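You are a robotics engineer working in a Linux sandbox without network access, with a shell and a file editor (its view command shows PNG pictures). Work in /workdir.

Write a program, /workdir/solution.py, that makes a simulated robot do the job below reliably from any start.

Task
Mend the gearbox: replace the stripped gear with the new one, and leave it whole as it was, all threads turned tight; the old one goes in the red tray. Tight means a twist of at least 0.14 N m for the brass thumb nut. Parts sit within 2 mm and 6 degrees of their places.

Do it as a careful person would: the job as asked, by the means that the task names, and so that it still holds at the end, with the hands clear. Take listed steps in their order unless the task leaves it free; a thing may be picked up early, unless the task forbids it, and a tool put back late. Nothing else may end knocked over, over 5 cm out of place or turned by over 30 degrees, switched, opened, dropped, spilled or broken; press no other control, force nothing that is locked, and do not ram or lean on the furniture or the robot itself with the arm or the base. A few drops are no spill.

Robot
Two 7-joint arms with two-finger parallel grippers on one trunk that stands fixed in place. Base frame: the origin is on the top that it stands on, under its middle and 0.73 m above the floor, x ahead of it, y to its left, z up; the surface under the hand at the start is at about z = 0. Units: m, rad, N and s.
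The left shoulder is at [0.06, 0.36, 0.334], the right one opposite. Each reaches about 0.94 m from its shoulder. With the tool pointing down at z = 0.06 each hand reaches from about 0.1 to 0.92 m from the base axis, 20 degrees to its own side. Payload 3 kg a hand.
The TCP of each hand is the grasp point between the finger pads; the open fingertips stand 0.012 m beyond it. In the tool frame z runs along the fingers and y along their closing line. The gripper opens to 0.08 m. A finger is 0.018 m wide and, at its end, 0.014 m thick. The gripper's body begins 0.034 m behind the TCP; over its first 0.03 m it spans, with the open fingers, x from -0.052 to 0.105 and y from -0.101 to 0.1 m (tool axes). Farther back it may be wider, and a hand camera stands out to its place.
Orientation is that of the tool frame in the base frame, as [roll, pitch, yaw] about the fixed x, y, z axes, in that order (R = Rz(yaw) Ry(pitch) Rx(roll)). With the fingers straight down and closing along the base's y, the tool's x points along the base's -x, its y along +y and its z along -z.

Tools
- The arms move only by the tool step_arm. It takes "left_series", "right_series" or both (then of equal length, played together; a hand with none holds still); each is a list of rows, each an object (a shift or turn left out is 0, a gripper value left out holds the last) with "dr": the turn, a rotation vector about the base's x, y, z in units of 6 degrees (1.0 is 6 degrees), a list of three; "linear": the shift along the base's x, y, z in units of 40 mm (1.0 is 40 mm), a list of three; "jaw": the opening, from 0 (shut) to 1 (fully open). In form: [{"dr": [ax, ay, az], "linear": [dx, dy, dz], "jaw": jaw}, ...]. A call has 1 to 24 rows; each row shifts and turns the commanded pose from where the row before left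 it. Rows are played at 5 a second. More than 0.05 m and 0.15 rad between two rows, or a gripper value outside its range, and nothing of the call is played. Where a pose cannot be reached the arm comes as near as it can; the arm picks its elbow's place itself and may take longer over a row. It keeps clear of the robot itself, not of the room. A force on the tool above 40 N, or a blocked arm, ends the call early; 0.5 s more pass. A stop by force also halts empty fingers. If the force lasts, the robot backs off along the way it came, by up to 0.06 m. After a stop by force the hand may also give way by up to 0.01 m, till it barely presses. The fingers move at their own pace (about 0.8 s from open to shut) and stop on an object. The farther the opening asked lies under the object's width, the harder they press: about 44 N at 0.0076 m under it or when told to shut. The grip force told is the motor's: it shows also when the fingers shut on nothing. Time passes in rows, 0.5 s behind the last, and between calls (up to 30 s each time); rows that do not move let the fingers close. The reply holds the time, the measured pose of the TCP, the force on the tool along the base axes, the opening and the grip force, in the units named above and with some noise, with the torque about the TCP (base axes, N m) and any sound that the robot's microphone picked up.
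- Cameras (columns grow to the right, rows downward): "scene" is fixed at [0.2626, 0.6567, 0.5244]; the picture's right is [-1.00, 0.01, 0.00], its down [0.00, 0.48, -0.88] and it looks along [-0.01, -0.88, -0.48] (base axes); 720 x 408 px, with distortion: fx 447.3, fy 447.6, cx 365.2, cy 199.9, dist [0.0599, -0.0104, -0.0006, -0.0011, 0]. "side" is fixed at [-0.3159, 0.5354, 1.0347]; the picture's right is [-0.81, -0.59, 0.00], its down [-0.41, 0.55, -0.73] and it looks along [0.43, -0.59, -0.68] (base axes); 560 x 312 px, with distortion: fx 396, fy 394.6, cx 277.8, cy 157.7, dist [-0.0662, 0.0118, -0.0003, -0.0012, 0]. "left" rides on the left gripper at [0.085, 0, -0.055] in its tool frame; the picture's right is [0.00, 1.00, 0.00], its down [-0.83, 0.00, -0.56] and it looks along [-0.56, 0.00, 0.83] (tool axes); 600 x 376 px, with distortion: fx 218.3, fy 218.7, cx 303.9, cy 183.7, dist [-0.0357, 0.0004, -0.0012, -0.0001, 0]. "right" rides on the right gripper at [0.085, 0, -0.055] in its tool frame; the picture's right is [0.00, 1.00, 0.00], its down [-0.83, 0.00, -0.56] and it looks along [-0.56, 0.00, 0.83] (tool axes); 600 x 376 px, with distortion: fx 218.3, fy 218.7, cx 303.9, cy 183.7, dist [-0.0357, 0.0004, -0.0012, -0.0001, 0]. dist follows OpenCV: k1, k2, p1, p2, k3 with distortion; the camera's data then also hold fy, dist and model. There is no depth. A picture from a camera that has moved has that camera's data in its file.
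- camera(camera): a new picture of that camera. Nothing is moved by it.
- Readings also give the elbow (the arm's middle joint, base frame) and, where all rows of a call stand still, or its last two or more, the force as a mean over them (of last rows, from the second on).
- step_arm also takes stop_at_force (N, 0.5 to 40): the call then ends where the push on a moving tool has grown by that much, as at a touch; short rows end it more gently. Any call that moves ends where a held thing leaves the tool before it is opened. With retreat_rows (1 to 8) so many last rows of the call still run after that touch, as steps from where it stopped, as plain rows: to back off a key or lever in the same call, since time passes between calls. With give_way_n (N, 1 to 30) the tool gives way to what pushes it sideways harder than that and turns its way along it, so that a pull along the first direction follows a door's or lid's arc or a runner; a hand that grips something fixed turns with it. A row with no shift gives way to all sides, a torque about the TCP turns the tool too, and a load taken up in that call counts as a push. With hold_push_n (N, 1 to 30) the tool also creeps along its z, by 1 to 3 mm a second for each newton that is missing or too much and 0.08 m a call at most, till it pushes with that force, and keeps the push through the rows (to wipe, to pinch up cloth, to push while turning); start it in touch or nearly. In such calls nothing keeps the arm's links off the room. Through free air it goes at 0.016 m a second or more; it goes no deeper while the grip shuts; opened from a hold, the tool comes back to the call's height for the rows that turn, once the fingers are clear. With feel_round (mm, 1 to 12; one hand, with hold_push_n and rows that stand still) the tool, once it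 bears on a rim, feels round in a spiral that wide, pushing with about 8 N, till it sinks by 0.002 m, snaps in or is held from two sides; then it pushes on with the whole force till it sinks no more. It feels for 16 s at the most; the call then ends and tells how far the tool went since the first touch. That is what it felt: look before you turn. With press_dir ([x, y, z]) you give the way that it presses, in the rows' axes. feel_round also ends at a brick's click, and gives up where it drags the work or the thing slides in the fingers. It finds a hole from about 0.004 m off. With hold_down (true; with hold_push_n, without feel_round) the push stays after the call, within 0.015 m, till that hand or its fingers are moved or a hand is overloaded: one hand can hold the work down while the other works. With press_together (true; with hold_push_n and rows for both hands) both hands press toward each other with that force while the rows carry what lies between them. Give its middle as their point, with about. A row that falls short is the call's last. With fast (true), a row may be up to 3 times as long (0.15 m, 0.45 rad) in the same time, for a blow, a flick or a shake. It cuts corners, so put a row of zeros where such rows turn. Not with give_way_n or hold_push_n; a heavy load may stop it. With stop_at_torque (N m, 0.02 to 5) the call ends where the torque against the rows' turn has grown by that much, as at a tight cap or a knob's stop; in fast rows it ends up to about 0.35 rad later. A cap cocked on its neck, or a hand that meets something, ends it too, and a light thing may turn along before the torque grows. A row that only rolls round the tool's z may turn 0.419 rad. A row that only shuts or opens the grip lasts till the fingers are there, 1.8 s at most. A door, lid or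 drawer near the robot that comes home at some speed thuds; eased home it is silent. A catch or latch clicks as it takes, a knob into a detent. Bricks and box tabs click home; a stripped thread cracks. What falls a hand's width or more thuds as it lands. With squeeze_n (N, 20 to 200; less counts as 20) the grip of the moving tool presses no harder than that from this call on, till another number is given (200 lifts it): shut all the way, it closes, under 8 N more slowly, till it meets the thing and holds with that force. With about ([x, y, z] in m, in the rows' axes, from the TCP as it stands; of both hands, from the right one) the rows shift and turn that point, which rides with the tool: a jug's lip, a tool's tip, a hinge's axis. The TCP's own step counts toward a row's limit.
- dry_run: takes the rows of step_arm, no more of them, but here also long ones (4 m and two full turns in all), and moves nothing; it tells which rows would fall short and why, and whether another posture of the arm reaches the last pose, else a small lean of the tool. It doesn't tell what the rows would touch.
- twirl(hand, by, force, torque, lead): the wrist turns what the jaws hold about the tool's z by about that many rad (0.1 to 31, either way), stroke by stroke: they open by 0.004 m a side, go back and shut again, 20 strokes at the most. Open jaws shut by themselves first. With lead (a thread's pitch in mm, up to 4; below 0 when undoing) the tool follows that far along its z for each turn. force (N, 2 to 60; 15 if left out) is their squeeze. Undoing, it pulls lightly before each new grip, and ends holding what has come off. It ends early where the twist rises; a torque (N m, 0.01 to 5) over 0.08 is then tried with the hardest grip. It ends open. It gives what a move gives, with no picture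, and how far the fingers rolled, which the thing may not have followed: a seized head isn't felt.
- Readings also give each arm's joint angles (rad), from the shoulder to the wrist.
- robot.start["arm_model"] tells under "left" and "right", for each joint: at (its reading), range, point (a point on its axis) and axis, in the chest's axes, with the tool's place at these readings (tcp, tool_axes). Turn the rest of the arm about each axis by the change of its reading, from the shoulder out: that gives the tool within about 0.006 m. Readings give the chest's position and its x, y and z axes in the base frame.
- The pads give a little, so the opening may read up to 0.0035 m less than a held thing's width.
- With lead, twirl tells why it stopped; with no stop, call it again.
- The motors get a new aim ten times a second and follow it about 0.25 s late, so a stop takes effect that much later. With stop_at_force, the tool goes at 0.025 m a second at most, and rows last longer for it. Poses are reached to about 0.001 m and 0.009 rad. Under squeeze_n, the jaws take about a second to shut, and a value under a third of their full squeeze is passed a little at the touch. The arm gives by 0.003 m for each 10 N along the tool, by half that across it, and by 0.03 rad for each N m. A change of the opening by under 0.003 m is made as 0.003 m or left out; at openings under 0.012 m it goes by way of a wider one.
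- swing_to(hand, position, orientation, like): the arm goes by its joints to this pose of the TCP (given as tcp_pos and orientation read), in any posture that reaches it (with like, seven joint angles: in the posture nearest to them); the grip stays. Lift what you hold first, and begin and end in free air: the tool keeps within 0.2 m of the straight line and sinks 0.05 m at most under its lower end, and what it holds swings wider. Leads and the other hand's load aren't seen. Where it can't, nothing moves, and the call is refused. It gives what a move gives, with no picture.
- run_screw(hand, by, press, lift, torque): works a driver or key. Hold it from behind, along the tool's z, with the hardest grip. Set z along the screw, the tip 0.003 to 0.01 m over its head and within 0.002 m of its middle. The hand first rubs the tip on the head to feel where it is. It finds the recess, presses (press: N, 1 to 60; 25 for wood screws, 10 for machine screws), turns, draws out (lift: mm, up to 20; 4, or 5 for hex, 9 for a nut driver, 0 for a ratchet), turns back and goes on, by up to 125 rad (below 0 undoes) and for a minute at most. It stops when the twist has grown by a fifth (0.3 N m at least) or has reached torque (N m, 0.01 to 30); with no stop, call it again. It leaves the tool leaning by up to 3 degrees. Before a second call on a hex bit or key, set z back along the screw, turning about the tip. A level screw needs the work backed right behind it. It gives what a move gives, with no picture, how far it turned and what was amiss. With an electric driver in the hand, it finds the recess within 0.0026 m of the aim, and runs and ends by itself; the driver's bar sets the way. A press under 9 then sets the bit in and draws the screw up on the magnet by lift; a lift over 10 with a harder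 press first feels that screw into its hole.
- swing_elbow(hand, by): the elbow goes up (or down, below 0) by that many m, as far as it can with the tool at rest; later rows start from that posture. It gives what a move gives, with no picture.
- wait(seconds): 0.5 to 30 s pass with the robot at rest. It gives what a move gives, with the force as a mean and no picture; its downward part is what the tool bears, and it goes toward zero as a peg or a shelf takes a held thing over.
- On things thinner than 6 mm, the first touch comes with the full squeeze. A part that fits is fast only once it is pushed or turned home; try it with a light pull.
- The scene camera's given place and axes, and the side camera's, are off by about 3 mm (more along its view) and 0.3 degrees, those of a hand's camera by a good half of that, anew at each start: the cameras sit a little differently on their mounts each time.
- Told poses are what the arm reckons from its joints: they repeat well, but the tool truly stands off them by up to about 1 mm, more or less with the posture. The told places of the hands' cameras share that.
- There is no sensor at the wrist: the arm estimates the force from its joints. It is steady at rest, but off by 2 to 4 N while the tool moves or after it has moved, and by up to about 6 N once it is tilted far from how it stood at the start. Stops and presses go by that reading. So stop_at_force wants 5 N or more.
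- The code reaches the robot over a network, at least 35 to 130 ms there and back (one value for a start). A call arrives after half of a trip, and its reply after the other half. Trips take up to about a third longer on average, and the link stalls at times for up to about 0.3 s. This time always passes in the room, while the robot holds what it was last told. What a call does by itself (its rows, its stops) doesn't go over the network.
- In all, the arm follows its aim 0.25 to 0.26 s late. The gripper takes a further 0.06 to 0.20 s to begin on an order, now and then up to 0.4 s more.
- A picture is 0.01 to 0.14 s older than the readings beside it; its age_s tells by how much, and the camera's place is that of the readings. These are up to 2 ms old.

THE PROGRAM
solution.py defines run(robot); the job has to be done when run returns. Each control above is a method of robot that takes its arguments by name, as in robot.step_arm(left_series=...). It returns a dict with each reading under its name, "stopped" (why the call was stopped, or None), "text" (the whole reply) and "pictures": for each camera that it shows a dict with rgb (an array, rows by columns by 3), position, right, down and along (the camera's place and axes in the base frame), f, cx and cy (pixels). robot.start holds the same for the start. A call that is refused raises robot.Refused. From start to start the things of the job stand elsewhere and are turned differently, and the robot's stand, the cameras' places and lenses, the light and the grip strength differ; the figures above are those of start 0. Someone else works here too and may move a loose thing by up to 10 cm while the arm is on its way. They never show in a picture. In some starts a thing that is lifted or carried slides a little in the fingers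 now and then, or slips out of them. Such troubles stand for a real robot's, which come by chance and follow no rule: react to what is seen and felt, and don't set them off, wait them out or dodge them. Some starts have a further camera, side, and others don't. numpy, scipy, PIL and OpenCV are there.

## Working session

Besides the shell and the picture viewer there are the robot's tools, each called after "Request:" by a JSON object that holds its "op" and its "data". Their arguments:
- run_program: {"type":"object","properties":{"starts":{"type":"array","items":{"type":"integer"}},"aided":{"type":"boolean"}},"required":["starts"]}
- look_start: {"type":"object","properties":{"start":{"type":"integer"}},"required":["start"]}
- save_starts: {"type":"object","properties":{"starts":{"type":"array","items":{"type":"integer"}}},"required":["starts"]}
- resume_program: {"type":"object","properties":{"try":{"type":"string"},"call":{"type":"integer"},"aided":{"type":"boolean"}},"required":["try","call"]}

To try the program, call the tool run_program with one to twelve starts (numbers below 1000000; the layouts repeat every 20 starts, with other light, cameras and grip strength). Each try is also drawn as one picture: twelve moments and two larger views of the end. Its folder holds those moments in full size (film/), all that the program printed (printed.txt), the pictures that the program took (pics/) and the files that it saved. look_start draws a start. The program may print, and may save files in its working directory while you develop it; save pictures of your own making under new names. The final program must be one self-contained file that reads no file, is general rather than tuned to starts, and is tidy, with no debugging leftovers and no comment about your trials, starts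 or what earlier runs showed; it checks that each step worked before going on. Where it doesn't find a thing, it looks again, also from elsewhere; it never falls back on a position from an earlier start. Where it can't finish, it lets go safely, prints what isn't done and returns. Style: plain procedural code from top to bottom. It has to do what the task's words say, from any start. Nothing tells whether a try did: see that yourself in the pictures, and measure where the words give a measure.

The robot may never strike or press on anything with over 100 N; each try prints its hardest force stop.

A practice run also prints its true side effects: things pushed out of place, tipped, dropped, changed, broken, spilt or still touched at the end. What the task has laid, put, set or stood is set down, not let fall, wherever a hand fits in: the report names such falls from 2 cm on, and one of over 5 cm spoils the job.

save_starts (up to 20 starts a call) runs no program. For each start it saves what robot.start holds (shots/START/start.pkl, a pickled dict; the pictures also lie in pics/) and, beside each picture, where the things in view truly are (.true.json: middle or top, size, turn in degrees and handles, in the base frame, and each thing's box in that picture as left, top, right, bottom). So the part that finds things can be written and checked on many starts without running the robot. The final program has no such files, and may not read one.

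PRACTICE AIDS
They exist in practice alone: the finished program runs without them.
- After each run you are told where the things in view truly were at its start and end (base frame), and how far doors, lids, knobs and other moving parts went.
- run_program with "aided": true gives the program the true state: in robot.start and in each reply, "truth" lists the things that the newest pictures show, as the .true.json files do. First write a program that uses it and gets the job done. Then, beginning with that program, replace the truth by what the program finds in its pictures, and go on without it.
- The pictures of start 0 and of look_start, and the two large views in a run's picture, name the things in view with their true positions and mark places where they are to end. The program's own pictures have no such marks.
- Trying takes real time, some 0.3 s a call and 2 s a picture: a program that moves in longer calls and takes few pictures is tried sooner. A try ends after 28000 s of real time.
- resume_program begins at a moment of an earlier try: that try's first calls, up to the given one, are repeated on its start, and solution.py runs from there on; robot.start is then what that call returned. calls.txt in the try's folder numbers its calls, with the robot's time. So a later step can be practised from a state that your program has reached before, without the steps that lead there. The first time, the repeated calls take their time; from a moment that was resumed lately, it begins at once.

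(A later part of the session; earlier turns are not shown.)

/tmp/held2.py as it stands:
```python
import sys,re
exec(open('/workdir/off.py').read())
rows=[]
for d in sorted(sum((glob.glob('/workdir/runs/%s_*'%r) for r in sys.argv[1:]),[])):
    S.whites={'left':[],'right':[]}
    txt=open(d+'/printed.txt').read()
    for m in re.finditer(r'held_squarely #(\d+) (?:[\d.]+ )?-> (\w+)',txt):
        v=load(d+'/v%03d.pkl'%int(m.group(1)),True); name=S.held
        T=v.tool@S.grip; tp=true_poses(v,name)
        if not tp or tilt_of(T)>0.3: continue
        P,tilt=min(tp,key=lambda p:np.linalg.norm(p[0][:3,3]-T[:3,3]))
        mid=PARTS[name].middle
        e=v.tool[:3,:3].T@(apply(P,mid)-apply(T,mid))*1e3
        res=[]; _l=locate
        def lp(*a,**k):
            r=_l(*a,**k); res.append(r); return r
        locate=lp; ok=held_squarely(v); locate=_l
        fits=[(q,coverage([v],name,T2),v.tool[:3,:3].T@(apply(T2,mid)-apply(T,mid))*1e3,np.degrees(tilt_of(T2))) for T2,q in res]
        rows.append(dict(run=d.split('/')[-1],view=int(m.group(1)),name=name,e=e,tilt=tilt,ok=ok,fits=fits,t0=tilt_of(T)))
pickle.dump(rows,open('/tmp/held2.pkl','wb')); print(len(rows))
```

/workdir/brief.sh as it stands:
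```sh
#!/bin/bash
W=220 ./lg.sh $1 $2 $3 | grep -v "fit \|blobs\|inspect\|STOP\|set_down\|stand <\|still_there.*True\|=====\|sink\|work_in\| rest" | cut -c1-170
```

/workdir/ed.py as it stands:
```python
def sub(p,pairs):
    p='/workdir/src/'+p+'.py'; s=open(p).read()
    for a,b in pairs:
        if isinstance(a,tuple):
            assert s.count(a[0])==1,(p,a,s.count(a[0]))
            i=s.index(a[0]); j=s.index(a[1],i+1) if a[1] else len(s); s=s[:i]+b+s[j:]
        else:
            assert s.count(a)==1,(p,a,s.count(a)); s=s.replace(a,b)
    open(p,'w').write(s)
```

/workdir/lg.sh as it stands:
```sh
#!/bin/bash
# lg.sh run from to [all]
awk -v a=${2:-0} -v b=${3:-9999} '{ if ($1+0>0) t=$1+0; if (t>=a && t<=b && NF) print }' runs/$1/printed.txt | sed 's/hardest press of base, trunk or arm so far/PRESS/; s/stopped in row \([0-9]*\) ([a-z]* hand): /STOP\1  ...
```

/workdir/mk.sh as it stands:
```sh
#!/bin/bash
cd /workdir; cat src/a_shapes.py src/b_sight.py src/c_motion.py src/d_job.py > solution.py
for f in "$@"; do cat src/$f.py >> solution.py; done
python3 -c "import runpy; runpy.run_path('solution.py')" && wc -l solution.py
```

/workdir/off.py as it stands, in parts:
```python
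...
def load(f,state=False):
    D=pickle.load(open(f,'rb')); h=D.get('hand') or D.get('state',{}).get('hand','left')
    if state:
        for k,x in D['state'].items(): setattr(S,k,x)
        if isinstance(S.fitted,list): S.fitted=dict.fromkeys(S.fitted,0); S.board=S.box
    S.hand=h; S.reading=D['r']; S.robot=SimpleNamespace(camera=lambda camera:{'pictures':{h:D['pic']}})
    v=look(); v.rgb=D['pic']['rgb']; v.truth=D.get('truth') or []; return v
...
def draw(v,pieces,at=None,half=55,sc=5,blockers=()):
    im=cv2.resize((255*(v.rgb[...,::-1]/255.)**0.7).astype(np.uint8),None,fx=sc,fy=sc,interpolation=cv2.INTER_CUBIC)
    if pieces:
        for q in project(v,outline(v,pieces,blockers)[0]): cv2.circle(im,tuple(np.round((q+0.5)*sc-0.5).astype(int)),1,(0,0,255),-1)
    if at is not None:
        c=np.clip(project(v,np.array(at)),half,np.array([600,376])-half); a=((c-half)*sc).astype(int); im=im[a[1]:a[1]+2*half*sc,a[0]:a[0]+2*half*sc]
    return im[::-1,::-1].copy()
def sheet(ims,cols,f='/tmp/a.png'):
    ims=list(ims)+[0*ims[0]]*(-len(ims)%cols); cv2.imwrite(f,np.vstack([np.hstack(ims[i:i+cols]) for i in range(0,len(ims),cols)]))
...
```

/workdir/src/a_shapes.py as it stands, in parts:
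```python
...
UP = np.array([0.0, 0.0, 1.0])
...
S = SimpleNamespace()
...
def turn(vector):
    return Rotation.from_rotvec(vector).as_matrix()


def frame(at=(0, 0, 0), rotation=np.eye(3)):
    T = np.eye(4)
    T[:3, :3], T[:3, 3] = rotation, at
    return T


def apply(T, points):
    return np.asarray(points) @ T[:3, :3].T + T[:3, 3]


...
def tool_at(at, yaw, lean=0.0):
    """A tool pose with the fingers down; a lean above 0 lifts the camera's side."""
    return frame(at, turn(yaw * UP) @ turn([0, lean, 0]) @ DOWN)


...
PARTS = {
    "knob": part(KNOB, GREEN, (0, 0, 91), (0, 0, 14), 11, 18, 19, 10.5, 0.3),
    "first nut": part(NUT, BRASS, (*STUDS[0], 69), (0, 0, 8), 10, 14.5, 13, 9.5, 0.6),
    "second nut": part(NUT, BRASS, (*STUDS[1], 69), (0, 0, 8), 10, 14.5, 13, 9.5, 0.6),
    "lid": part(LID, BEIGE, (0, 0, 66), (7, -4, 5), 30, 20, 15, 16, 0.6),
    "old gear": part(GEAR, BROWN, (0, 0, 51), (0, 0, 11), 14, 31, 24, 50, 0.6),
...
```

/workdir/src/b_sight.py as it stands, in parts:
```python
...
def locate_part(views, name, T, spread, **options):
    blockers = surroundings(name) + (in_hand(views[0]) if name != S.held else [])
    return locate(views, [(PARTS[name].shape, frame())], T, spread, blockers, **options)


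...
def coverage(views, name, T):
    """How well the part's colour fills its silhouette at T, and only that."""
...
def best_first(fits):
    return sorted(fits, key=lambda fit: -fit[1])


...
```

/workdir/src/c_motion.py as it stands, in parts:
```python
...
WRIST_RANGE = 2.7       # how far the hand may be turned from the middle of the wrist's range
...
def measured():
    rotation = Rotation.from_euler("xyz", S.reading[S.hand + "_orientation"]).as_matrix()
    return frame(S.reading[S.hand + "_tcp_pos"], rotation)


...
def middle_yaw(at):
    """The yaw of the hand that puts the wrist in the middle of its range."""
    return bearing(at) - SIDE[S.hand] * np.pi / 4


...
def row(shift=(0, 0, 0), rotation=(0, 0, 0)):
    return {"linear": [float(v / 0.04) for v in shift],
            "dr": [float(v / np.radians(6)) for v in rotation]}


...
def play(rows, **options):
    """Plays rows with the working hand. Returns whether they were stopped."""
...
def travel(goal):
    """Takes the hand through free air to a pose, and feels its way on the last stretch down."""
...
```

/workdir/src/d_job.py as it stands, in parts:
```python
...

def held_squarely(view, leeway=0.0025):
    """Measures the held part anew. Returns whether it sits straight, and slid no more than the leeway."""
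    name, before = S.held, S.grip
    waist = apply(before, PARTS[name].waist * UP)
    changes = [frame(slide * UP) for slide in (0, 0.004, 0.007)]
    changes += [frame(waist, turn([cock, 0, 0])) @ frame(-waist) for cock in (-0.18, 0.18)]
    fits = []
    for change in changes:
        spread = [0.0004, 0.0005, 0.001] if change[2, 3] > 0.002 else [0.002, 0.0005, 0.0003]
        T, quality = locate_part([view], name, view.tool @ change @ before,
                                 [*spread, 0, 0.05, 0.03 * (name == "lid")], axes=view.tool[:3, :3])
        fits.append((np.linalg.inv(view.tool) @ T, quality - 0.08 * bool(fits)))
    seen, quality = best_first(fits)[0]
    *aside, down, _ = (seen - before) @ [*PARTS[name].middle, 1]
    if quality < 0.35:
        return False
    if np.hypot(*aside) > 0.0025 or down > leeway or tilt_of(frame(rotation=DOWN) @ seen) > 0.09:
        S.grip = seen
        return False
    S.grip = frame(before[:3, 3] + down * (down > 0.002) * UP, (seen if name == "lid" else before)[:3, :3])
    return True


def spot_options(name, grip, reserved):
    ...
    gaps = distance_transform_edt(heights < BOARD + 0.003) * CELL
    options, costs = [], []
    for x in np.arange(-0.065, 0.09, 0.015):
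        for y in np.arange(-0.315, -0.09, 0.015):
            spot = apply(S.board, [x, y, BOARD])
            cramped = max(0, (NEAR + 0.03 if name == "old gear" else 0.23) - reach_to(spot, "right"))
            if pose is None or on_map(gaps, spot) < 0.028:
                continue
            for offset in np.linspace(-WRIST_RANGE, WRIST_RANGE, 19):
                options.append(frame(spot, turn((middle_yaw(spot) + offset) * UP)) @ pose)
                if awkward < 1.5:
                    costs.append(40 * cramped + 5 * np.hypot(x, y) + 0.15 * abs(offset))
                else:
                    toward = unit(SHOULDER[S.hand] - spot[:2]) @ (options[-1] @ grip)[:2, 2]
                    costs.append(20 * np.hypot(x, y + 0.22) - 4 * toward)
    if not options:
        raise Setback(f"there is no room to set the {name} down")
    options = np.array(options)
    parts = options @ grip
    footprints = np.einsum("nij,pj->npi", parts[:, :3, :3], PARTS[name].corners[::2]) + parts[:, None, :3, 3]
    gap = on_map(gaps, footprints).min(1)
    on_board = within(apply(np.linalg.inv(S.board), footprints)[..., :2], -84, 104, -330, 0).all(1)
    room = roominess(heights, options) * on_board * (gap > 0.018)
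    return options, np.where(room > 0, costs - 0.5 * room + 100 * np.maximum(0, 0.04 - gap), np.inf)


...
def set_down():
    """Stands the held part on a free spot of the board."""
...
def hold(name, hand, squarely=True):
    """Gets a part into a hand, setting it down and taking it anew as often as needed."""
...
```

```bash
cd /workdir && python3 - <<'E'
exec(open('/workdir/ed.py').read())
sub('d_job',[(('def held_squarely(view, leeway=0.0025):','    *aside, down, _ ='),
'''def held_squarely(view, leeway=0.0025):
    """Measures the held part anew. Returns whether it sits straight, and slid no more than the leeway.

    Any part may slide down between the pads, and the knob may also cock on its rounded head.
    """
    name, before = S.held, S.grip
    waist = apply(before, PARTS[name].waist * UP)
    changes = [frame(slide * UP) for slide in (0, 0.004, 0.007)]
    changes += [frame(waist, turn([cock, 0, 0])) @ frame(-waist) for cock in (-0.18, 0.18) if name == "knob"]
    fits = []
    for change in changes:
        spread = [0.0004, 0.0005, 0.001] if change[2, 3] > 0.002 else [0.002, 0.0005, 0.0003]
        T, quality = locate_part([view], name, view.tool @ change @ before,
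                                 [*spread, 0, 0.05, 0.03 * (name == "lid")], axes=view.tool[:3, :3])
        seen = np.linalg.inv(view.tool) @ T
        doubt = 0.08 * bool(fits) + 40 * abs((seen - before)[0] @ [*PARTS[name].middle, 1])
        fits.append((seen, quality + 2 * coverage([view], name, T) - doubt, quality))
    seen, _, quality = best_first(fits)[0]
'''),
('            for offset in np.linspace(-WRIST_RANGE, WRIST_RANGE, 19):','            for offset in np.linspace(-2.5, 2.5, 19):'),
('costs - 0.5 * room + 100 * np.maximum(0, 0.04 - gap)','costs - 0.5 * room + (room == 1) + 100 * np.maximum(0, 0.04 - gap)'),
])
E
python3 /tmp/held2.py 022 025 029; python3 - <<'E'
import pickle,numpy as np
np.set_printoptions(suppress=True,precision=1,linewidth=200)
rows=pickle.load(open('/tmp/held2.pkl','rb'))
for r in rows:
    odd=np.linalg.norm(r['e'])>2.3 or r['tilt']>3 or not r['ok']
    sc=[q+2*c-0.08*(i>0)-0.04*abs(d[0]) for i,(q,c,d,t) in enumerate(r['fits'])]
    k=np.argmax(sc)
    if odd or k!=0: print(r['run'][:3]+r['run'][9:],r['view'],r['name'][:5],'true',r['e'],'t',r['tilt'],r['ok'],k,r['fits'][k][2],'%.0f q%.2f'%(r['fits'][k][3],r['fits'][k][0]))
E
```

```text
315
0221 31 new g true [ 0.  -0.7 -0.2] t 0 False 0 [ 0.2 -0.2 -0.1] 0 q0.53
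0221 32 new g true [0.3 0.2 0.3] t 1 False 0 [-0.2 -0.3 -0.1] 1 q0.65
02518 36 lid true [-1.1 -1.  -2.1] t 0 True 0 [-0.2 -0.2 -0.4] 0 q0.92
0255 56 knob true [-1.5 -1.2  0.1] t 12 False 4 [-0.6 -1.4 -0.2] 10 q0.61
0255 57 knob true [-0.8 -1.6  1.4] t 9 False 4 [-0.1 -1.2 -0.1] 10 q0.89
0255 59 knob true [-1.1  0.2  0.8] t 4 True 0 [-0.3 -0.6 -0. ] 0 q0.72
0255 60 knob true [-0.5  0.5  1.1] t 4 True 0 [ 0.3 -0.5 -0. ] 0 q0.80
0259 13 first true [-1.6 -0.4  2.7] t 0 True 1 [-0.4  0.3  2.3] 2 q0.55
0259 48 secon true [ 0.5 -0.5  7.7] t 1 False 2 [ 0.1 -0.1  7.3] 1 q0.49
0259 49 secon true [ 0.4 -0.1  7.2] t 1 False 2 [0.  0.2 7.2] 0 q0.54
0259 54 secon true [ 1.3 -0.   5. ] t 1 False 2 [-0.1 -0.1  5.8] 0 q0.59
0259 55 secon true [1.1 0.2 5.2] t 1 False 2 [-0.2  0.3  5.9] 0 q0.52
0290 48 secon true [-0.  -0.3  2.4] t 0 True 1 [-0.3  0.1  2.3] 1 q0.64
0290 49 secon true [-2.8 -0.2  2. ] t 1 True 0 [0.3 0.2 0. ] 0 q0.65
02910 19 secon true [0.7 0.4 1.1] t 0 False 1 [-0.3 -0.1  2.5] 1 q0.65
02915 10 knob true [-1.2  0.4  1.7] t 9 False 3 [-0.2  0.1  0. ] 10 q0.65
02915 11 knob true [-1.6  1.1  1.5] t 9 False 0 [-0.  -0.   0.1] 10 q0.74
02917 11 knob true [0.4 0.1 0.9] t 1 False 0 [-0.3  0.1  0. ] 10 q0.67
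02917 48 secon true [-0.2 -0.   0.3] t 1 False 0 [-0.2  0.3  0.1] 0 q0.59
```

```bash
cd /workdir && cat > src/y_toss.py <<'E'

# ================================================================ practice-only: drop parts, then recover them
_rng = np.random.default_rng()
_tossed = set()
def toss(key):
    name, n = key.rsplit('#', 1)
    if key not in _tossed:
        hold(name, "left")
        _tossed.add(key)
        at = apply(S.board, [_rng.uniform(-0.04, 0.06), _rng.uniform(-0.25, -0.12), _rng.uniform(0.10, 0.14)])
        lean = _rng.choice([0.0, 0.5, 0.75, 0.75])
        yaw = _rng.uniform(-0.4, 0.4) if lean else middle_yaw(at)
        travel(tool_at(at, yaw, lean))
        S.held = None
        v = _rng.uniform(-1, 1, 2) * (0.012, 0.02)
        play([row([*v, 0]), {**row([*v, 0]), "jaw": 0.6}, row([*v, 0]), row([*v, 0])])
        S.reading = S.robot.wait(seconds=2)
        S.last[name] = measured()[:3, 3]
        print('%6.1f' % S.reading['time_s'], 'TOSSED', name, 'lean', lean, np.round(S.last[name], 3))
    hold(name, "left")
    print('%6.1f' % S.reading['time_s'], 'RECOVERED', name)
    set_down()
STEPS = STEPS[:3] + tuple((toss, f'{name}#{n}', f'toss {name}') for n in range(2) for name in ('first nut', 'knob', 'new gear'))
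E
./mk.sh y_toss z_debug
```

```text
1648 solution.py
```

Request:
{"op": "run_program", "data": {"starts": [1,2,6,14], "aided": true}}

```text
start 1: the program ran to its end; ended at 1267 s after 778 calls; force stops 0; side effects: none; picture: runs/030_start1/film.png
truly, at the start (base frame, m): gear middle [0.152, -0.224, 0.016], turned 31.0 degrees; gearbox lid middle [0.263, -0.064, 0.076], turned -90.0 degrees; brass thumb nut middle [0.309, -0.041, 0.076], turned -90.0 degrees; brass thumb nut middle [0.217, -0.093, 0.076], turned -90.0 degrees; swing knob middle [0.253, -0.053, 0.104], turned -90.0 degrees; scrap top [0.263, 0.202, 0.013], turned -90.0 degrees; yellow t-shirt middle [0.479, -0.453, 0.035], its own corners (two of the hem, then the upper outer ends) [[0.56, -0.457, 0.002], [0.484, -0.476, 0.001], [0.463, -0.355, 0.001], [0.54, -0.526, 0.003]], the middle of its top edge [0.388, -0.4, 0.002], 17% lying open; blue shorts middle [0.502, 0.333, 0.033], its own corners (two of the hem, then the upper outer ends) [[0.554, 0.324, 0.001], [0.549, 0.441, 0.001], [0.441, 0.456, 0.003], [0.414, 0.306, 0.003]], the middle of its top edge [0.485, 0.411, 0.001], 18% lying open; gearbox leaflet middle [0.501, -0.069, 0.133], turned -97.0 degrees
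truly, at the end (base frame, m): gear middle [0.152, -0.224, 0.016], turned 31.0 degrees; gearbox lid middle [0.263, -0.064, 0.077], turned -90.0 degrees; brass thumb nut middle [0.29, -0.241, 0.019], turned -99.0 degrees; brass thumb nut middle [0.217, -0.093, 0.076], turned -90.0 degrees; swing knob middle [0.337, -0.173, 0.022], turned -42.0 degrees; scrap top [0.263, 0.202, 0.013], turned -90.0 degrees
79.8  nut[290, -241, 19] y-99.0 t47
1259.8 .. blobs (#202 #203) first nut [289.7, -239.6, 16.8] -> ([288.0, -240.0, 24.0]) 
1259.8 ..   recognise first nut [288.0, -240.0, 24.0] -> (<290.9 -240.7 9.4 y-0.006 t0.016> 1.232)
1259.8 . inspect -> False cpu 1.2
Setback: the first nut was not found.
Not done: toss first nut; toss knob; toss new gear; toss first nut; toss knob; toss new gear.
1259.8  ===== <lambda>
1259.8  ===== w
1259.8  rest
1264.5 . swing True [1.599, 0.433, -0.436, 1.82, 0.222, 0.934, 1.475] -> [0.693, -0.463, 0.017, 2.548, 0.014, 1.052, 0.7]
1266.5 . swing True [0.693, -0.463, 0.017, 2.548, 0.014, 1.052, 0.7] -> [-0.066, -0.333, 0.052, 1.838, 0.019, 1.639, -0.014]

start 2: the program ran to its end; ended at 928 s after 1242 calls; force stops 0; side effects: gb knob is still touched; picture: runs/030_start2/film.png
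truly, at the start (base frame, m): gear middle [0.225, -0.21, 0.025], turned 159.0 degrees; gearbox lid middle [0.263, -0.114, 0.076], turned -90.0 degrees; brass thumb nut middle [0.309, -0.091, 0.076], turned -90.0 degrees; brass thumb nut middle [0.217, -0.143, 0.076], turned -90.0 degrees; swing knob middle [0.253, -0.103, 0.104], turned -90.0 degrees; scrap top [0.263, 0.152, 0.013], turned -90.0 degrees; yellow t-shirt middle [0.479, -0.503, 0.035], its own corners (two of the hem, then the upper outer ends) [[0.56, -0.508, 0.002], [0.484, -0.526, 0.001], [0.463, -0.405, 0.001], [0.54, -0.576, 0.003]], the middle of its top edge [0.387, -0.45, 0.002], 17% lying open; gearbox leaflet middle [0.521, -0.081, 0.133], turned -90.0 degrees; blue shorts middle [0.502, 0.283, 0.033], its own corners (two of the hem, then the upper outer ends) [[0.554, 0.274, 0.001], [0.549, 0.391, 0.001], [0.441, 0.405, 0.003], [0.414, 0.256, 0.003]], the middle of its top edge [0.486, 0.361, 0.001], 18% lying open; motor on its stand middle [0.26, -0.049, 0.061], turned -90.0 degrees; red tray middle [0.263, 0.152, 0.02], turned -90.0 degrees
truly, at the end (base frame, m): gear middle [0.248, -0.223, 0.025], turned -86.0 degrees; gearbox lid middle [0.263, -0.114, 0.077], turned -90.0 degrees; brass thumb nut middle [0.293, -0.253, 0.016], turned -15.0 degrees; brass thumb nut middle [0.217, -0.143, 0.076], turned -90.0 degrees; swing knob middle [0.498, 0.36, 0.548], turned -166.0 degrees; scrap top [0.263, 0.152, 0.013], turned -90.0 degrees
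252.8 28.9 y-2.428 t0.800v> -> False 
 850.2 .. in_reach <203.2 -403.0 28.9 y-2.727 t0.800v> -> False 
 850.2 .. in_reach <188.1 -342.8 28.9 y-2.454 t0.800v> -> False 
 850.2 .. in_reach <232.0 -418.5 28.9 y-0.471 t0.800v> -> False 
 850.2 .. in_reach <187.8 -267.8 28.9 y-1.878 t0.800v> -> False 
 850.2 .. in_reach <188.4 -252.9 28.9 y-2.706 t0.800v> -> False 
Setback: there is no way to reach the place.
 850.2  ===== w
 850.2  rest
 926.3 . swing True [1.002, 0.459, 0.298, 1.751, -0.157, 0.956, -2.265] -> [0.695, -0.461, 0.017, 2.545, 0.01, 1.056, 0.705]
 928.3 . swing True [0.695, -0.461, 0.017, 2.545, 0.01, 1.056, 0.705] -> [-0.075, -0.333, 0.061, 1.838, 0.016, 1.635, -0.014]

start 6: the program ran to its end; ended at 1392 s after 776 calls; force stops 0; side effects: none; picture: runs/030_start6/film.png
truly, at the start (base frame, m): gear middle [0.298, -0.208, 0.025], turned -139.0 degrees; gearbox lid middle [0.263, 0.036, 0.076], turned -90.0 degrees; brass thumb nut middle [0.309, 0.059, 0.076], turned -90.0 degrees; brass thumb nut middle [0.217, 0.007, 0.076], turned -90.0 degrees; swing knob middle [0.253, 0.047, 0.104], turned -90.0 degrees; scrap top [0.263, 0.302, 0.013], turned -90.0 degrees; blue shorts middle [0.502, 0.433, 0.033], its own corners (two of the hem, then the upper outer ends) [[0.554, 0.424, 0.001], [0.549, 0.541, 0.001], [0.441, 0.555, 0.003], [0.414, 0.406, 0.003]], the middle of its top edge [0.486, 0.511, 0.001], 18% lying open; gearbox leaflet middle [0.517, 0.083, 0.133], turned -93.0 degrees; red tray middle [0.263, 0.302, 0.02], turned -90.0 degrees; motor on its stand middle [0.26, 0.101, 0.061], turned -90.0 degrees; yellow t-shirt middle [0.479, -0.353, 0.035], its own corners (two of the hem, then the upper outer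 ends) [[0.56, -0.358, 0.002], [0.484, -0.376, 0.001], [0.463, -0.255, 0.001], [0.54, -0.426, 0.003]], the middle of its top edge [0.387, -0.3, 0.002], 17% lying open; repair board middle [0.263, 0.042, 0.005], turned -90.0 degrees
truly, at the end (base frame, m): gear middle [0.298, -0.208, 0.025], turned -139.0 degrees; gearbox lid middle [0.262, 0.036, 0.077], turned -90.0 degrees; brass thumb nut middle [0.271, -0.215, 0.019], turned -70.0 degrees; brass thumb nut middle [0.216, 0.007, 0.076], turned -90.0 degrees; swing knob middle [0.292, -0.118, 0.022], turned -171.0 degrees; scrap top [0.263, 0.302, 0.013], turned -90.0 degrees
nut[271, -215, 19] y-70.0 t47
1383.7 .. blobs (#200 #201) first nut [270.6, -213.7, 17.2] -> ([268.0, -216.0, 16.0]) 
1383.7 ..   recognise first nut [268.0, -216.0, 16.0] -> (<263.3 -210.1 18.9 y-0.437 t1.539> 1.046)
1383.7 . inspect -> False cpu 1.2
Setback: the first nut was not found.
Not done: toss first nut; toss knob; toss new gear; toss first nut; toss knob; toss new gear.
1383.7  ===== <lambda>
1383.7  ===== w
1383.7  rest
1389.9 . swing True [0.747, 0.349, 0.504, 1.955, -0.215, 0.887, -1.44] -> [0.674, -0.459, 0.037, 2.543, 0.023, 1.056, 0.693]
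1392.0 . swing True [0.674, -0.459, 0.037, 2.543, 0.023, 1.056, 0.693] -> [-0.072, -0.333, 0.054, 1.838, 0.023, 1.637, -0.019]

start 14: the program ran to its end; ended at 874 s after 546 calls; force stops 0; side effects: none; picture: runs/030_start14/film.png
truly, at the start (base frame, m): gear middle [0.193, -0.184, 0.025], turned -115.0 degrees; gearbox lid middle [0.263, -0.014, 0.076], turned -90.0 degrees; brass thumb nut middle [0.309, 0.009, 0.076], turned -90.0 degrees; brass thumb nut middle [0.217, -0.043, 0.076], turned -90.0 degrees; swing knob middle [0.253, -0.003, 0.104], turned -90.0 degrees; scrap top [0.263, 0.252, 0.013], turned -90.0 degrees; gearbox leaflet middle [0.502, -0.063, 0.133], turned -84.0 degrees; yellow t-shirt middle [0.479, -0.403, 0.035], its own corners (two of the hem, then the upper outer ends) [[0.56, -0.407, 0.002], [0.484, -0.426, 0.001], [0.463, -0.305, 0.001], [0.54, -0.476, 0.003]], the middle of its top edge [0.388, -0.35, 0.002], 17% lying open; motor on its stand middle [0.26, 0.051, 0.061], turned -90.0 degrees; blue shorts middle [0.502, 0.383, 0.033], its own corners (two of the hem, then the upper outer ends) [[0.554, 0.374, 0.001], [0.549, 0.491, 0.001], [0.441, 0.506, 0.003], [0.414, 0.356, 0.003]], the middle of its top edge [0.485, 0.461, 0.001], 18% lying open; red tray middle [0.263, 0.252, 0.02], turned -90.0 degrees
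truly, at the end (base frame, m): gear middle [0.193, -0.184, 0.025], turned -115.0 degrees; gearbox lid middle [0.263, -0.014, 0.077], turned -90.0 degrees; brass thumb nut middle [0.275, -0.045, 0.027], turned -57.0 degrees; brass thumb nut middle [0.217, -0.043, 0.076], turned -90.0 degrees; swing knob middle [0.249, -0.123, 0.022], turned 89.0 degrees; scrap top [0.263, 0.252, 0.013], turned -90.0 degrees
 300.4 y0.005 t0.449v> w 79.8 
 867.2 . look 145 <279.9 -140.3 300.1 y0.004 t0.450v> w 79.8 
 867.2 . blobs (#144 #145) first nut None -> ([280.0, -44.0, 16.0]) 
 867.2 .   recognise first nut [280.0, -44.0, 16.0] -> (<277.1 -43.3 23.1 y0.000 t0.011> 0.9348)
Setback: the first nut was not found.
Not done: toss first nut; toss knob; toss new gear; toss first nut; toss knob; toss new gear.
 867.2  ===== <lambda>
 867.2  ===== w
 867.2  rest
 871.6 . swing True [0.916, 0.157, 0.119, 1.943, 0.38, 1.3, 0.892] -> [0.709, -0.461, 0.005, 2.545, 0.003, 1.056, 0.71]
 873.6 . swing True [0.709, -0.461, 0.005, 2.545, 0.003, 1.056, 0.71] -> [-0.073, -0.335, 0.056, 1.84, 0.021, 1.635, -0.021]
```

```bash
cd /workdir && for s in 1 2 6 14; do echo == $s; grep -E "TOSSED|RECOVERED|Setback|heard" runs/030_start$s/printed.txt | sed 's/  */ /g' | cut -c1-150 | uniq -c | head -24; done; ./brief.sh 030_start2 190 470 | grep -v in_reach | head -80
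```

```text
== 1
      1  71.4 . play 1 <252.9 -52.9 115.1 y-1.048 t0.006v> lag 0.2 F [0.1, 0.4, -0.3] M 0.0 w 19.9 37.8 heard: pop
      1  203.0 play 4 <294.8 -262.7 133.9 y0.142 t0.749v> lag -0.5 F [1.5, 1.6, -1.7] M 0.16 w 47.9 0.1 heard: thud
      1  205.6 TOSSED first nut lean 0.75 [ 0.295 -0.263 0.134]
      8 Setback: the first nut was not found.
== 2
      1  55.1 . play 1 <253.4 -104.3 114.7 y-1.046 t0.003v> lag 0.6 F [0.4, -0.9, -1.0] M 0.06 w 19.5 37.3 heard: pop
      1  195.1 play 4 <282.9 -403.1 138.4 y0.306 t0.747v> lag 0.6 F [-0.9, -3.7, -0.8] M -0.19 w 47.8 0.1 heard: thud
      1  197.7 TOSSED first nut lean 0.75 [ 0.283 -0.403 0.138]
      1  227.3 RECOVERED first nut
      1  285.3 play 4 <249.2 -255.1 133.3 y-2.027 t0.002v> lag -0.3 F [1.2, -1.4, -0.1] M 0.1 w 47.5 0.0 heard: thud
      1  287.9 TOSSED knob lean 0.0 [ 0.25 -0.255 0.134]
      1  315.4 RECOVERED knob
      1 Setback: the new gear could not be taken squarely.
      1 Setback: the new gear slipped out of the fingers.
      1 Setback: the new gear could not be taken squarely.
      1  620.8 play 34 <251.3 -209.7 194.2 y2.628 t0.065v> lag 0.0 F [1.7, -1.1, 0.0] M 0.23 w 0.0 28.7 heard: thud stopped in row 3 (left hand): the held thi
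      1 Setback: the new gear slipped out of the fingers.
      1  656.5 RECOVERED new gear
      1  691.3 play 14 <307.3 -347.5 150.2 y-1.728 t0.001v> lag 0.0 F [-0.3, -0.7, 0.5] M 0.03 w 0.0 24.8 heard: thud stopped in row 12 (left hand): the held 
      1 Setback: the first nut slipped out of the fingers.
      1  719.3 RECOVERED first nut
      1  729.4 . play 3 <292.1 -254.6 117.3 y2.351 t0.005v> lag 0.0 F [-0.6, -2.0, 1.2] M 0.11 w 0.0 27.0 heard: thud stopped in row 3 (left hand): the held t
      1 Setback: the first nut slipped out of the fingers.
      1  759.8 RECOVERED first nut
      1  799.1 play 4 <223.0 -264.5 113.0 y-0.100 t0.749v> lag 0.1 F [-0.2, -1.3, 1.1] M -0.13 w 47.8 0.0 heard: thud
      1  801.7 TOSSED knob lean 0.75 [ 0.223 -0.265 0.113]
     16 Setback: there is no way to reach the place.
== 6
      1  68.2 . play 1 <252.5 46.9 116.3 y-1.046 t0.002v> lag -0.2 F [-0.8, 2.6, 1.6] M -0.17 w 19.3 44.0 heard: pop
      1  203.2 play 4 <252.8 -246.8 128.4 y0.350 t0.756v> lag 0.5 F [-1.5, 1.4, 1.8] M -0.07 w 48.2 0.1 heard: thud
      1  205.8 TOSSED first nut lean 0.75 [ 0.253 -0.246 0.128]
      8 Setback: the first nut was not found.
== 14
      1  58.7 . play 1 <253.4 -3.2 112.5 y-1.046 t0.001v> lag 0.5 F [1.6, -0.4, -1.9] M 0.03 w 19.2 39.8 heard: pop
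      1  188.1 TOSSED first nut lean 0.75 [ 0.285 -0.092 0.103]
      8 Setback: the first nut was not found.
 195.1 play 4 <282.9 -403.1 138.4 y0.306 t0.747v> lag 0.6 F [-0.9, -3.7, -0.8] M -0.19 w 47.8 0.1 heard: thud
 197.7 TOSSED first nut lean 0.75 [ 0.283 -0.403 0.138]
 197.7 search first nut
 204.7 .. look 18 <282.9 -403.3 84.9 y0.329 t0.001v> w 79.8 
 210.3 .. look 19 <283.0 -403.2 85.7 y-1.271 t0.001v> w 79.8 
 210.3 .. recognise first nut [288.0, -356.0, 16.0] -> (<285.7 -356.4 6.3 y0.007 t0.025> 1.387)
 210.3 .. recognise first nut [356.0, -436.0, 80.0] -> (<357.5 -444.4 83.3 y1.443 t1.548> 0.9339)
 210.3 .. recognise first nut [388.0, -436.0, 8.0] -> (<400.9 -442.0 -9.5 y-0.001 t0.020> 0.9254)
 210.3 pick first nut left
 214.9 . choose_grasp first nut -> <285.7 -356.4 24.3 y-2.051 t0.000v> 
 221.1 . look 20 <285.3 -356.0 83.5 y-2.051 t0.004v> w 37.5 nut[286, -355, 16] y40.0 t180
 225.0 . look 21 <285.7 -355.8 24.4 y-2.051 t0.004v> w 37.5 nut[286, -355, 16] y40.0 t180
 227.3 look 22 <285.1 -355.6 43.7 y-2.051 t0.006v> w 19.8 held first nut <284.8 -356.0 25.3 y0.007 t0.002> nut[286, -356, 36] y40.0 t179
 227.3 held_squarely #22 -> True 
 227.3 RECOVERED first nut
 227.3 . choose_spot -> <293.1 -373.2 27.7 y-2.327 t0.005v> 
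 233.3 . look 23 <292.9 -373.0 97.4 y-2.320 t0.009v> w 19.8 held first nut <292.5 -373.4 79.0 y-0.262 t0.004> nut[293, -373, 89] y24.0 t179
 233.3 . held_squarely #23 -> True 
 241.6 .. look 24 <292.6 -372.8 58.8 y-2.328 t0.009v> w 37.7 nut[293, -373, 16] y24.0 t180
 241.6 pick knob left
 241.6 . choose_grasp knob -> <337.7 -208.9 27.3 y0.061 t0.000v> 
 250.0 . look 25 <337.8 -209.3 87.2 y0.058 t0.004v> w 37.7 knob[338, -208, 22] y-44.0 t0
 253.9 . look 26 <337.6 -209.3 27.6 y0.058 t0.004v> w 37.7 knob[338, -208, 22] y-44.0 t0
 256.4 look 27 <337.4 -208.6 47.1 y0.058 t0.004v> w 20.0 held knob <337.2 -208.7 28.9 y0.808 t0.000> knob[338, -209, 42] y-44.0 t5
 256.4 held_squarely #27 -> False 
 256.4 . choose_spot -> <338.1 -208.7 27.6 y-0.235 t0.001v> 
 262.2 . look 28 <338.6 -208.9 97.1 y-0.238 t0.005v> w 19.8 held knob <338.3 -208.9 78.9 y0.513 t0.005> knob[339, -209, 92] y-61.0 t4
 262.2 . held_squarely #28 -> True 
 270.3 .. look 29 <338.1 -208.2 62.0 y-0.238 t0.005v> w 37.7 knob[339, -210, 22] y-61.0 t0
 270.3 pick knob left
 270.3 . choose_grasp knob -> <337.3 -210.2 27.3 y-0.136 t0.000v> 
 271.6 . look 30 <336.6 -209.8 86.3 y-0.142 t0.004v> w 37.7 knob[339, -210, 22] y-61.0 t0
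 275.5 . look 31 <338.5 -210.5 27.5 y-0.142 t0.004v> w 37.7 knob[339, -210, 22] y-61.0 t0
 278.0 look 32 <338.4 -210.6 47.5 y-0.142 t0.004v> w 19.5 held knob <338.3 -210.6 29.4 y0.516 t0.000> knob[339, -210, 42] y-60.0 t0
 278.0 held_squarely #32 -> True 
 285.3 play 4 <249.2 -255.1 133.3 y-2.027 t0.002v> lag -0.3 F [1.2, -1.4, -0.1] M 0.1 w 47.5 0.0 heard: thud
 287.9 TOSSED knob lean 0.0 [ 0.25 -0.255 0.134]
 287.9 search knob
 294.0 .. look 33 <249.1 -256.0 85.2 y-0.461 t0.003v> w 79.5 knob[262, -256, 22] y-168.0 t0
 299.4 .. look 34 <249.1 -255.1 85.2 y-2.061 t0.004v> w 79.5 knob[262, -256, 22] y-168.0 t0
 299.4 .. recognise knob [260.0, -256.0, 32.0] -> (<262.2 -255.9 9.0 y-0.006 t0.046> 1.535)
 299.4 pick knob left
 301.9 . choose_grasp knob -> <262.2 -255.9 27.3 y-0.665 t0.000v> 
 308.6 . look 35 <262.3 -256.5 87.0 y-0.667 t0.005v> w 38.5 knob[262, -256, 22] y-168.0 t0
 313.4 . look 36 <261.4 -255.4 27.8 y-0.669 t0.005v> w 38.5 gear[225, -210, 25] y159.0 t0 knob[262, -256, 22] y-168.0 t0
 315.4 look 37 <261.5 -255.3 48.3 y-0.667 t0.005v> w 19.5 held knob <261.8 -255.6 29.8 y-0.005 t0.000> gear[225, -210, 25] y159.0 t0 knob[262, -255, 42] y-168.0 t0
 315.4 held_squarely #37 -> True 
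 315.4 RECOVERED knob
 315.4 . choose_spot -> <337.6 -208.5 27.8 y-0.235 t0.005v> 
 321.6 . look 38 <338.0 -209.1 98.1 y-0.238 t0.005v> w 19.2 held knob <338.4 -209.2 79.6 y0.424 t0.003> knob[339, -209, 92] y-143.0 t0
 321.6 . held_squarely #38 -> True 
 329.6 .. look 39 <337.7 -208.0 63.1 y-0.238 t0.007v> w 38.2 knob[339, -208, 22] y-143.0 t0
 329.6 pick new gear left
 329.6 . choose_grasp new gear -> <225.4 -211.3 38.1 y-1.289 t0.300v> 
 336.4 . look 40 <224.7 -211.2 97.9 y-1.284 t0.295v> w 38.2 gear[225, -210, 25] y159.0 t0 nut[217, -143, 76] y-90.0 t0
 340.2 . look 41 <225.1 -212.4 38.5 y-1.293 t0.297v> w 38.2 gear[225, -210, 25] y159.0 t0
 342.5 look 42 <225.4 -211.9 58.2 y-1.293 t0.297v> w 13.0 held new gear <224.9 -210.3 29.2 y-0.019 t0.000> gear[225, -210, 45] y159.0 t0 nut[217, -143, 76] y-90.0 t0
 342.5 held_squarely #42 -> False 
 342.5 . choose_spot -> <233.5 -210.1 38.2 y-1.228 t0.284v> 
 348.1 . look 43 <232.7 -210.7 108.5 y-1.231 t0.283v> w 13.0 held new gear <232.3 -209.1 79.7 y0.042 t0.006> gear[233, -209, 95] y163.0 t1
 348.1 . held_squarely #43 -> False 
 356.2 .. look 44 <233.3 -210.0 74.1 y-1.231 t0.281v> w 38.0 gear[234, -208, 25] y163.0 t0 nut[217, -143, 76] y-90.0 t0
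 356.2 pick new gear left
 356.2 . choose_grasp new gear -> <233.8 -209.8 38.2 y-1.079 t0.300v> 
 361.4 . look 45 <233.4 -209.7 98.7 y-1.076 t0.299v> w 38.0 gear[234, -208, 25] y163.0 t0 nut[217, -143, 76] y-90.0 t0
 365.3 . look 46 <234.0 -210.2 37.6 y-1.076 t0.299v> w 38.0 gear[234, -208, 25] y163.0 t0
 367.5 look 47 <233.9 -209.7 58.6 y-1.074 t0.298v> w 13.2 held new gear <233.0 -208.2 30.2 y0.045 t0.001> gear[233, -208, 46] y163.0 t0 nut[217, -143, 76] y-90.0 t0
 367.5 held_squarely #47 -> False 
 367.5 . choose_spot -> <233.7 -209.9 37.8 y-1.228 t0.302v> cpu 1.0
 373.4 . look 48 <233.7 -210.1 107.1 y-1.221 t0.300v> w 13.2 held new gear <232.8 -208.8 78.7 y-0.102 t0.003> gear[233, -208, 94] y155.0 t0
 373.4 . held_squarely #48 -> False 
 381.6 .. look 49 <233.5 -210.0 72.8 y-1.221 t0.300v> w 38.2 gear[233, -208, 25] y155.0 t0 nut[217, -143, 76] y-90.0 t0
 381.6 pick new gear left
 381.6 . choose_grasp new gear -> <233.1 -210.0 38.2 y-1.080 t0.300v> 
 386.6 . look 50 <233.2 -210.3 98.0 y-1.081 t0.300v> w 38.2 gear[233, -208, 25] y155.0 t0 nut[217, -143, 76] y-90.0 t0
 390.5 . look 51 <233.1 -210.4 37.9 y-1.081 t0.300v> w 38.2 gear[233, -208, 25] y155.0 t0
 393.0 look 52 <234.0 -210.2 58.1 y-1.081 t0.300v> w 13.0 held new gear <233.2 -208.6 29.6 y-0.107 t0.000> gear[233, -208, 45] y155.0 t0 nut[217, -143, 76] y-90.0 t0
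 393.0 held_squarely #52 -> False 
 393.0 . choose_spot -> <233.9 -209.9 37.9 y-1.228 t0.306v> 
 398.8 . look 53 <234.2 -210.0 107.1 y-1.226 t0.306v> w 13.0 held new gear <233.3 -208.6 78.6 y-0.251 t0.002> gear[234, -208, 94] y147.0 t0
```

```bash
cd /workdir && python3 - <<'E'
exec(open('off.py').read())
import re
ims=[]
for run in ('030_start1','030_start6','030_start14'):
    S.whites={'left':[],'right':[]}
    txt=open(f'runs/{run}/printed.txt').read()
    after=txt[txt.index('TOSSED'):]
    ns=[int(n) for n in re.findall(r'look (\d+) ',after)][:4]
    for n in ns:
        v=load(f'runs/{run}/v{n:03d}.pkl',True)
        ts=[t for t in v.truth if t['name']=='brass thumb nut' and t['centre'][2]<0.05]
        if ts: print(run,n,ts[0]); ims.append(draw(v,None,ts[0]['centre'],half=30,sc=5))
        else: print(run,n,'none'); ims.append(np.zeros((300,300,3),np.uint8))
sheet(ims,4)
E
```

```text
030_start1 18 {'name': 'brass thumb nut', 'centre': [0.29, -0.241, 0.019], 'size': [0.022, 0.022, 0.014], 'yaw': -99.0, 'tilt': 47, 'foot_top_z': [0.003, 0.034]}
030_start1 19 {'name': 'brass thumb nut', 'centre': [0.29, -0.241, 0.019], 'size': [0.022, 0.022, 0.014], 'yaw': -99.0, 'tilt': 47, 'foot_top_z': [0.003, 0.034]}
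030_start1 20 {'name': 'brass thumb nut', 'centre': [0.29, -0.241, 0.019], 'size': [0.022, 0.022, 0.014], 'yaw': -99.0, 'tilt': 47, 'foot_top_z': [0.003, 0.034]}
030_start1 21 {'name': 'brass thumb nut', 'centre': [0.29, -0.241, 0.019], 'size': [0.022, 0.022, 0.014], 'yaw': -99.0, 'tilt': 47, 'foot_top_z': [0.003, 0.034]}
030_start6 18 {'name': 'brass thumb nut', 'centre': [0.271, -0.215, 0.019], 'size': [0.022, 0.022, 0.014], 'yaw': -70.0, 'tilt': 47, 'foot_top_z': [0.003, 0.034]}
030_start6 19 {'name': 'brass thumb nut', 'centre': [0.271, -0.215, 0.019], 'size': [0.022, 0.022, 0.014], 'yaw': -70.0, 'tilt': 47, 'foot_top_z': [0.003, 0.034]}
030_start6 20 {'name': 'brass thumb nut', 'centre': [0.271, -0.215, 0.019], 'size': [0.022, 0.022, 0.014], 'yaw': -70.0, 'tilt': 47, 'foot_top_z': [0.003, 0.034]}
030_start6 21 {'name': 'brass thumb nut', 'centre': [0.271, -0.215, 0.019], 'size': [0.022, 0.022, 0.014], 'yaw': -70.0, 'tilt': 47, 'foot_top_z': [0.003, 0.034]}
030_start14 18 {'name': 'brass thumb nut', 'centre': [0.275, -0.045, 0.027], 'size': [0.022, 0.022, 0.014], 'yaw': -57.0, 'tilt': 90, 'foot_top_z': [0.013, 0.042]}
030_start14 19 {'name': 'brass thumb nut', 'centre': [0.275, -0.045, 0.027], 'size': [0.022, 0.022, 0.014], 'yaw': -57.0, 'tilt': 90, 'foot_top_z': [0.013, 0.042]}
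030_start14 20 {'name': 'brass thumb nut', 'centre': [0.275, -0.045, 0.027], 'size': [0.022, 0.022, 0.014], 'yaw': -57.0, 'tilt': 90, 'foot_top_z': [0.013, 0.042]}
030_start14 21 {'name': 'brass thumb nut', 'centre': [0.275, -0.045, 0.027], 'size': [0.022, 0.022, 0.014], 'yaw': -57.0, 'tilt': 90, 'foot_top_z': [0.013, 0.042]}
```

View /tmp/a.png

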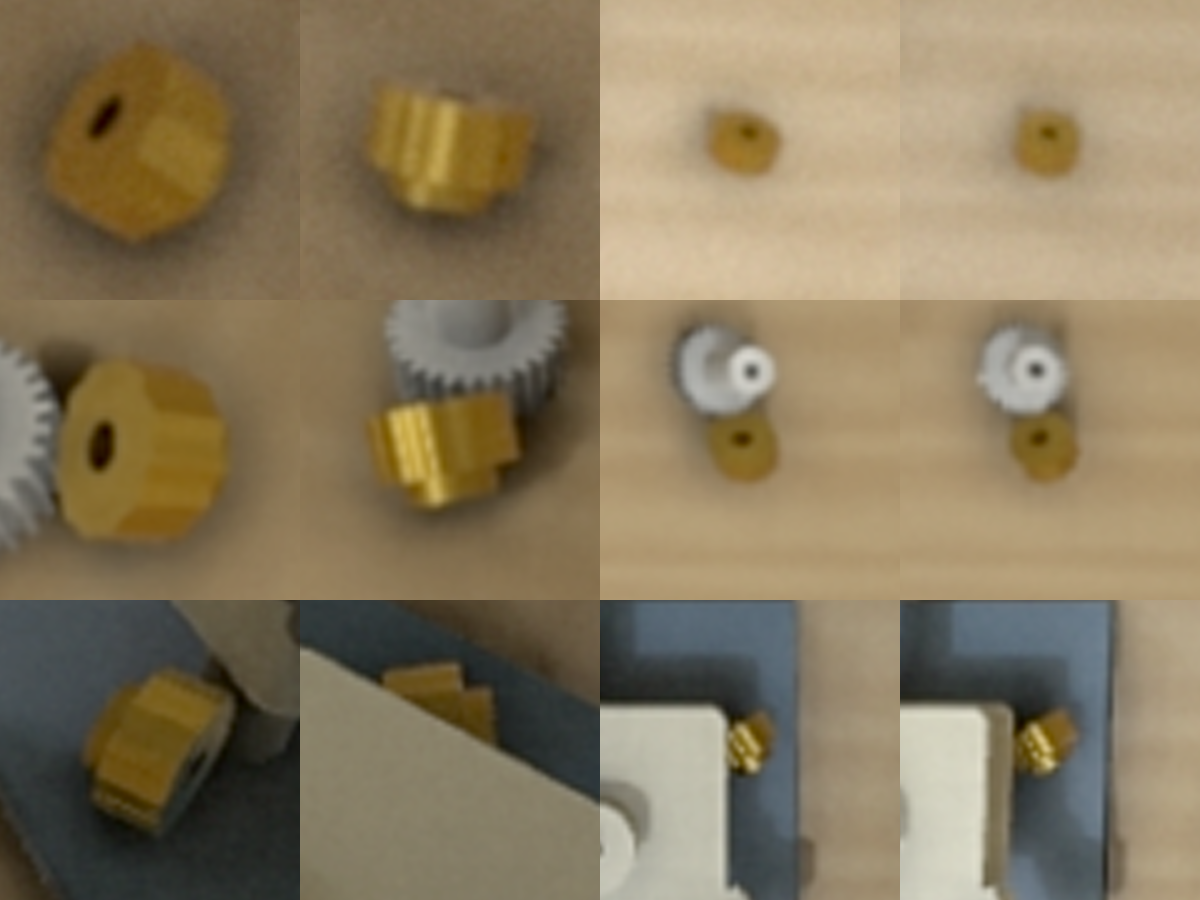

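```bash
cd /workdir && grep -h -B1 "slipped out" runs/0[12][0-9]_*/printed.txt runs/030_*/printed.txt | grep -v "^--" | grep "play" | sed 's/  */ /g' | cut -c1-110; ./brief.sh 030_start2 799 830 | head -30 | cut -c1-170
```

```text
 138.7 . play 41 <308.7 -90.1 123.2 y0.667 t0.008v> lag 0.0 F [0.2, -0.2, 0.4] M 0.02 w 0.0 33.9 stopped in ro
 973.8 . play 6 <245.3 -114.4 136.3 y-1.981 t0.065v> lag 0.0 F [1.0, 3.0, 2.0] M -0.31 w 0.0 34.1 hardest pres
 747.9 . play 36 <256.0 -170.5 160.8 y-2.605 t0.033v> lag 0.0 F [0.8, -0.7, 0.5] M 0.1 w 0.0 32.8 heard: thud 
 748.3 . play 26 <262.3 -227.0 161.4 y-2.172 t0.387v> lag 0.0 F [1.6, 0.1, -0.8] M -0.02 w 0.0 32.0 heard: thu
 335.0 . play 3 <291.8 -308.8 109.9 y-2.318 t0.004v> lag 0.0 F [0.7, -1.1, 1.1] M 0.17 w 0.0 32.8 stopped in r
 657.0 . play 3 <260.4 -217.9 119.8 y-2.912 t0.309v> lag 0.0 F [-0.3, -1.6, 0.2] M 0.11 w 0.0 33.2 heard: thud
 450.1 .. play 3 <232.9 -209.4 93.0 y-1.233 t0.302v> lag 0.0 F [0.6, 0.3, -1.1] M 0.16 w 0.0 28.8 stopped in r
 620.8 play 34 <251.3 -209.7 194.2 y2.628 t0.065v> lag 0.0 F [1.7, -1.1, 0.0] M 0.23 w 0.0 28.7 heard: thud st
 691.3 play 14 <307.3 -347.5 150.2 y-1.728 t0.001v> lag 0.0 F [-0.3, -0.7, 0.5] M 0.03 w 0.0 24.8 heard: thud 
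 729.4 . play 3 <292.1 -254.6 117.3 y2.351 t0.005v> lag 0.0 F [-0.6, -2.0, 1.2] M 0.11 w 0.0 27.0 heard: thud 
 799.1 play 4 <223.0 -264.5 113.0 y-0.100 t0.749v> lag 0.1 F [-0.2, -1.3, 1.1] M -0.13 w 47.8 0.0 heard: thud
 801.7 TOSSED knob lean 0.75 [ 0.223 -0.265 0.113]
 801.7 search knob
 812.2 .. look 119 <222.1 -264.7 84.6 y-2.100 t0.003v> w 79.8 knob[257, -266, 22] y-26.0 t180
 814.3 .. swing False [0.393, 0.86, 1.117, 1.773, -0.871, 1.096, -0.279] -> [0.393, 0.86, 1.117, 1.773, -0.871, 1.096, -0.279]
 820.1 .. swing True [-0.784, 0.586, 1.705, 2.513, -0.787, 0.887, -0.223] -> [0.934, -0.093, 0.01, 2.562, 0.0, 0.674, -0.785]
 820.1 .. in_reach <222.7 -264.6 85.0 y1.782 t0.000v> -> False 
 825.1 .. look 120 <222.9 -265.0 124.9 y-0.500 t0.002v> w 79.8 
 825.1 .. recognise knob [256.0, -268.0, 16.0] -> (<256.4 -266.5 34.4 y-3.128 t0.028v> 1.523)
 825.1 pick knob left
 827.5 . choose_grasp knob -> <258.5 -267.5 33.9 y2.660 t0.450v> 
```

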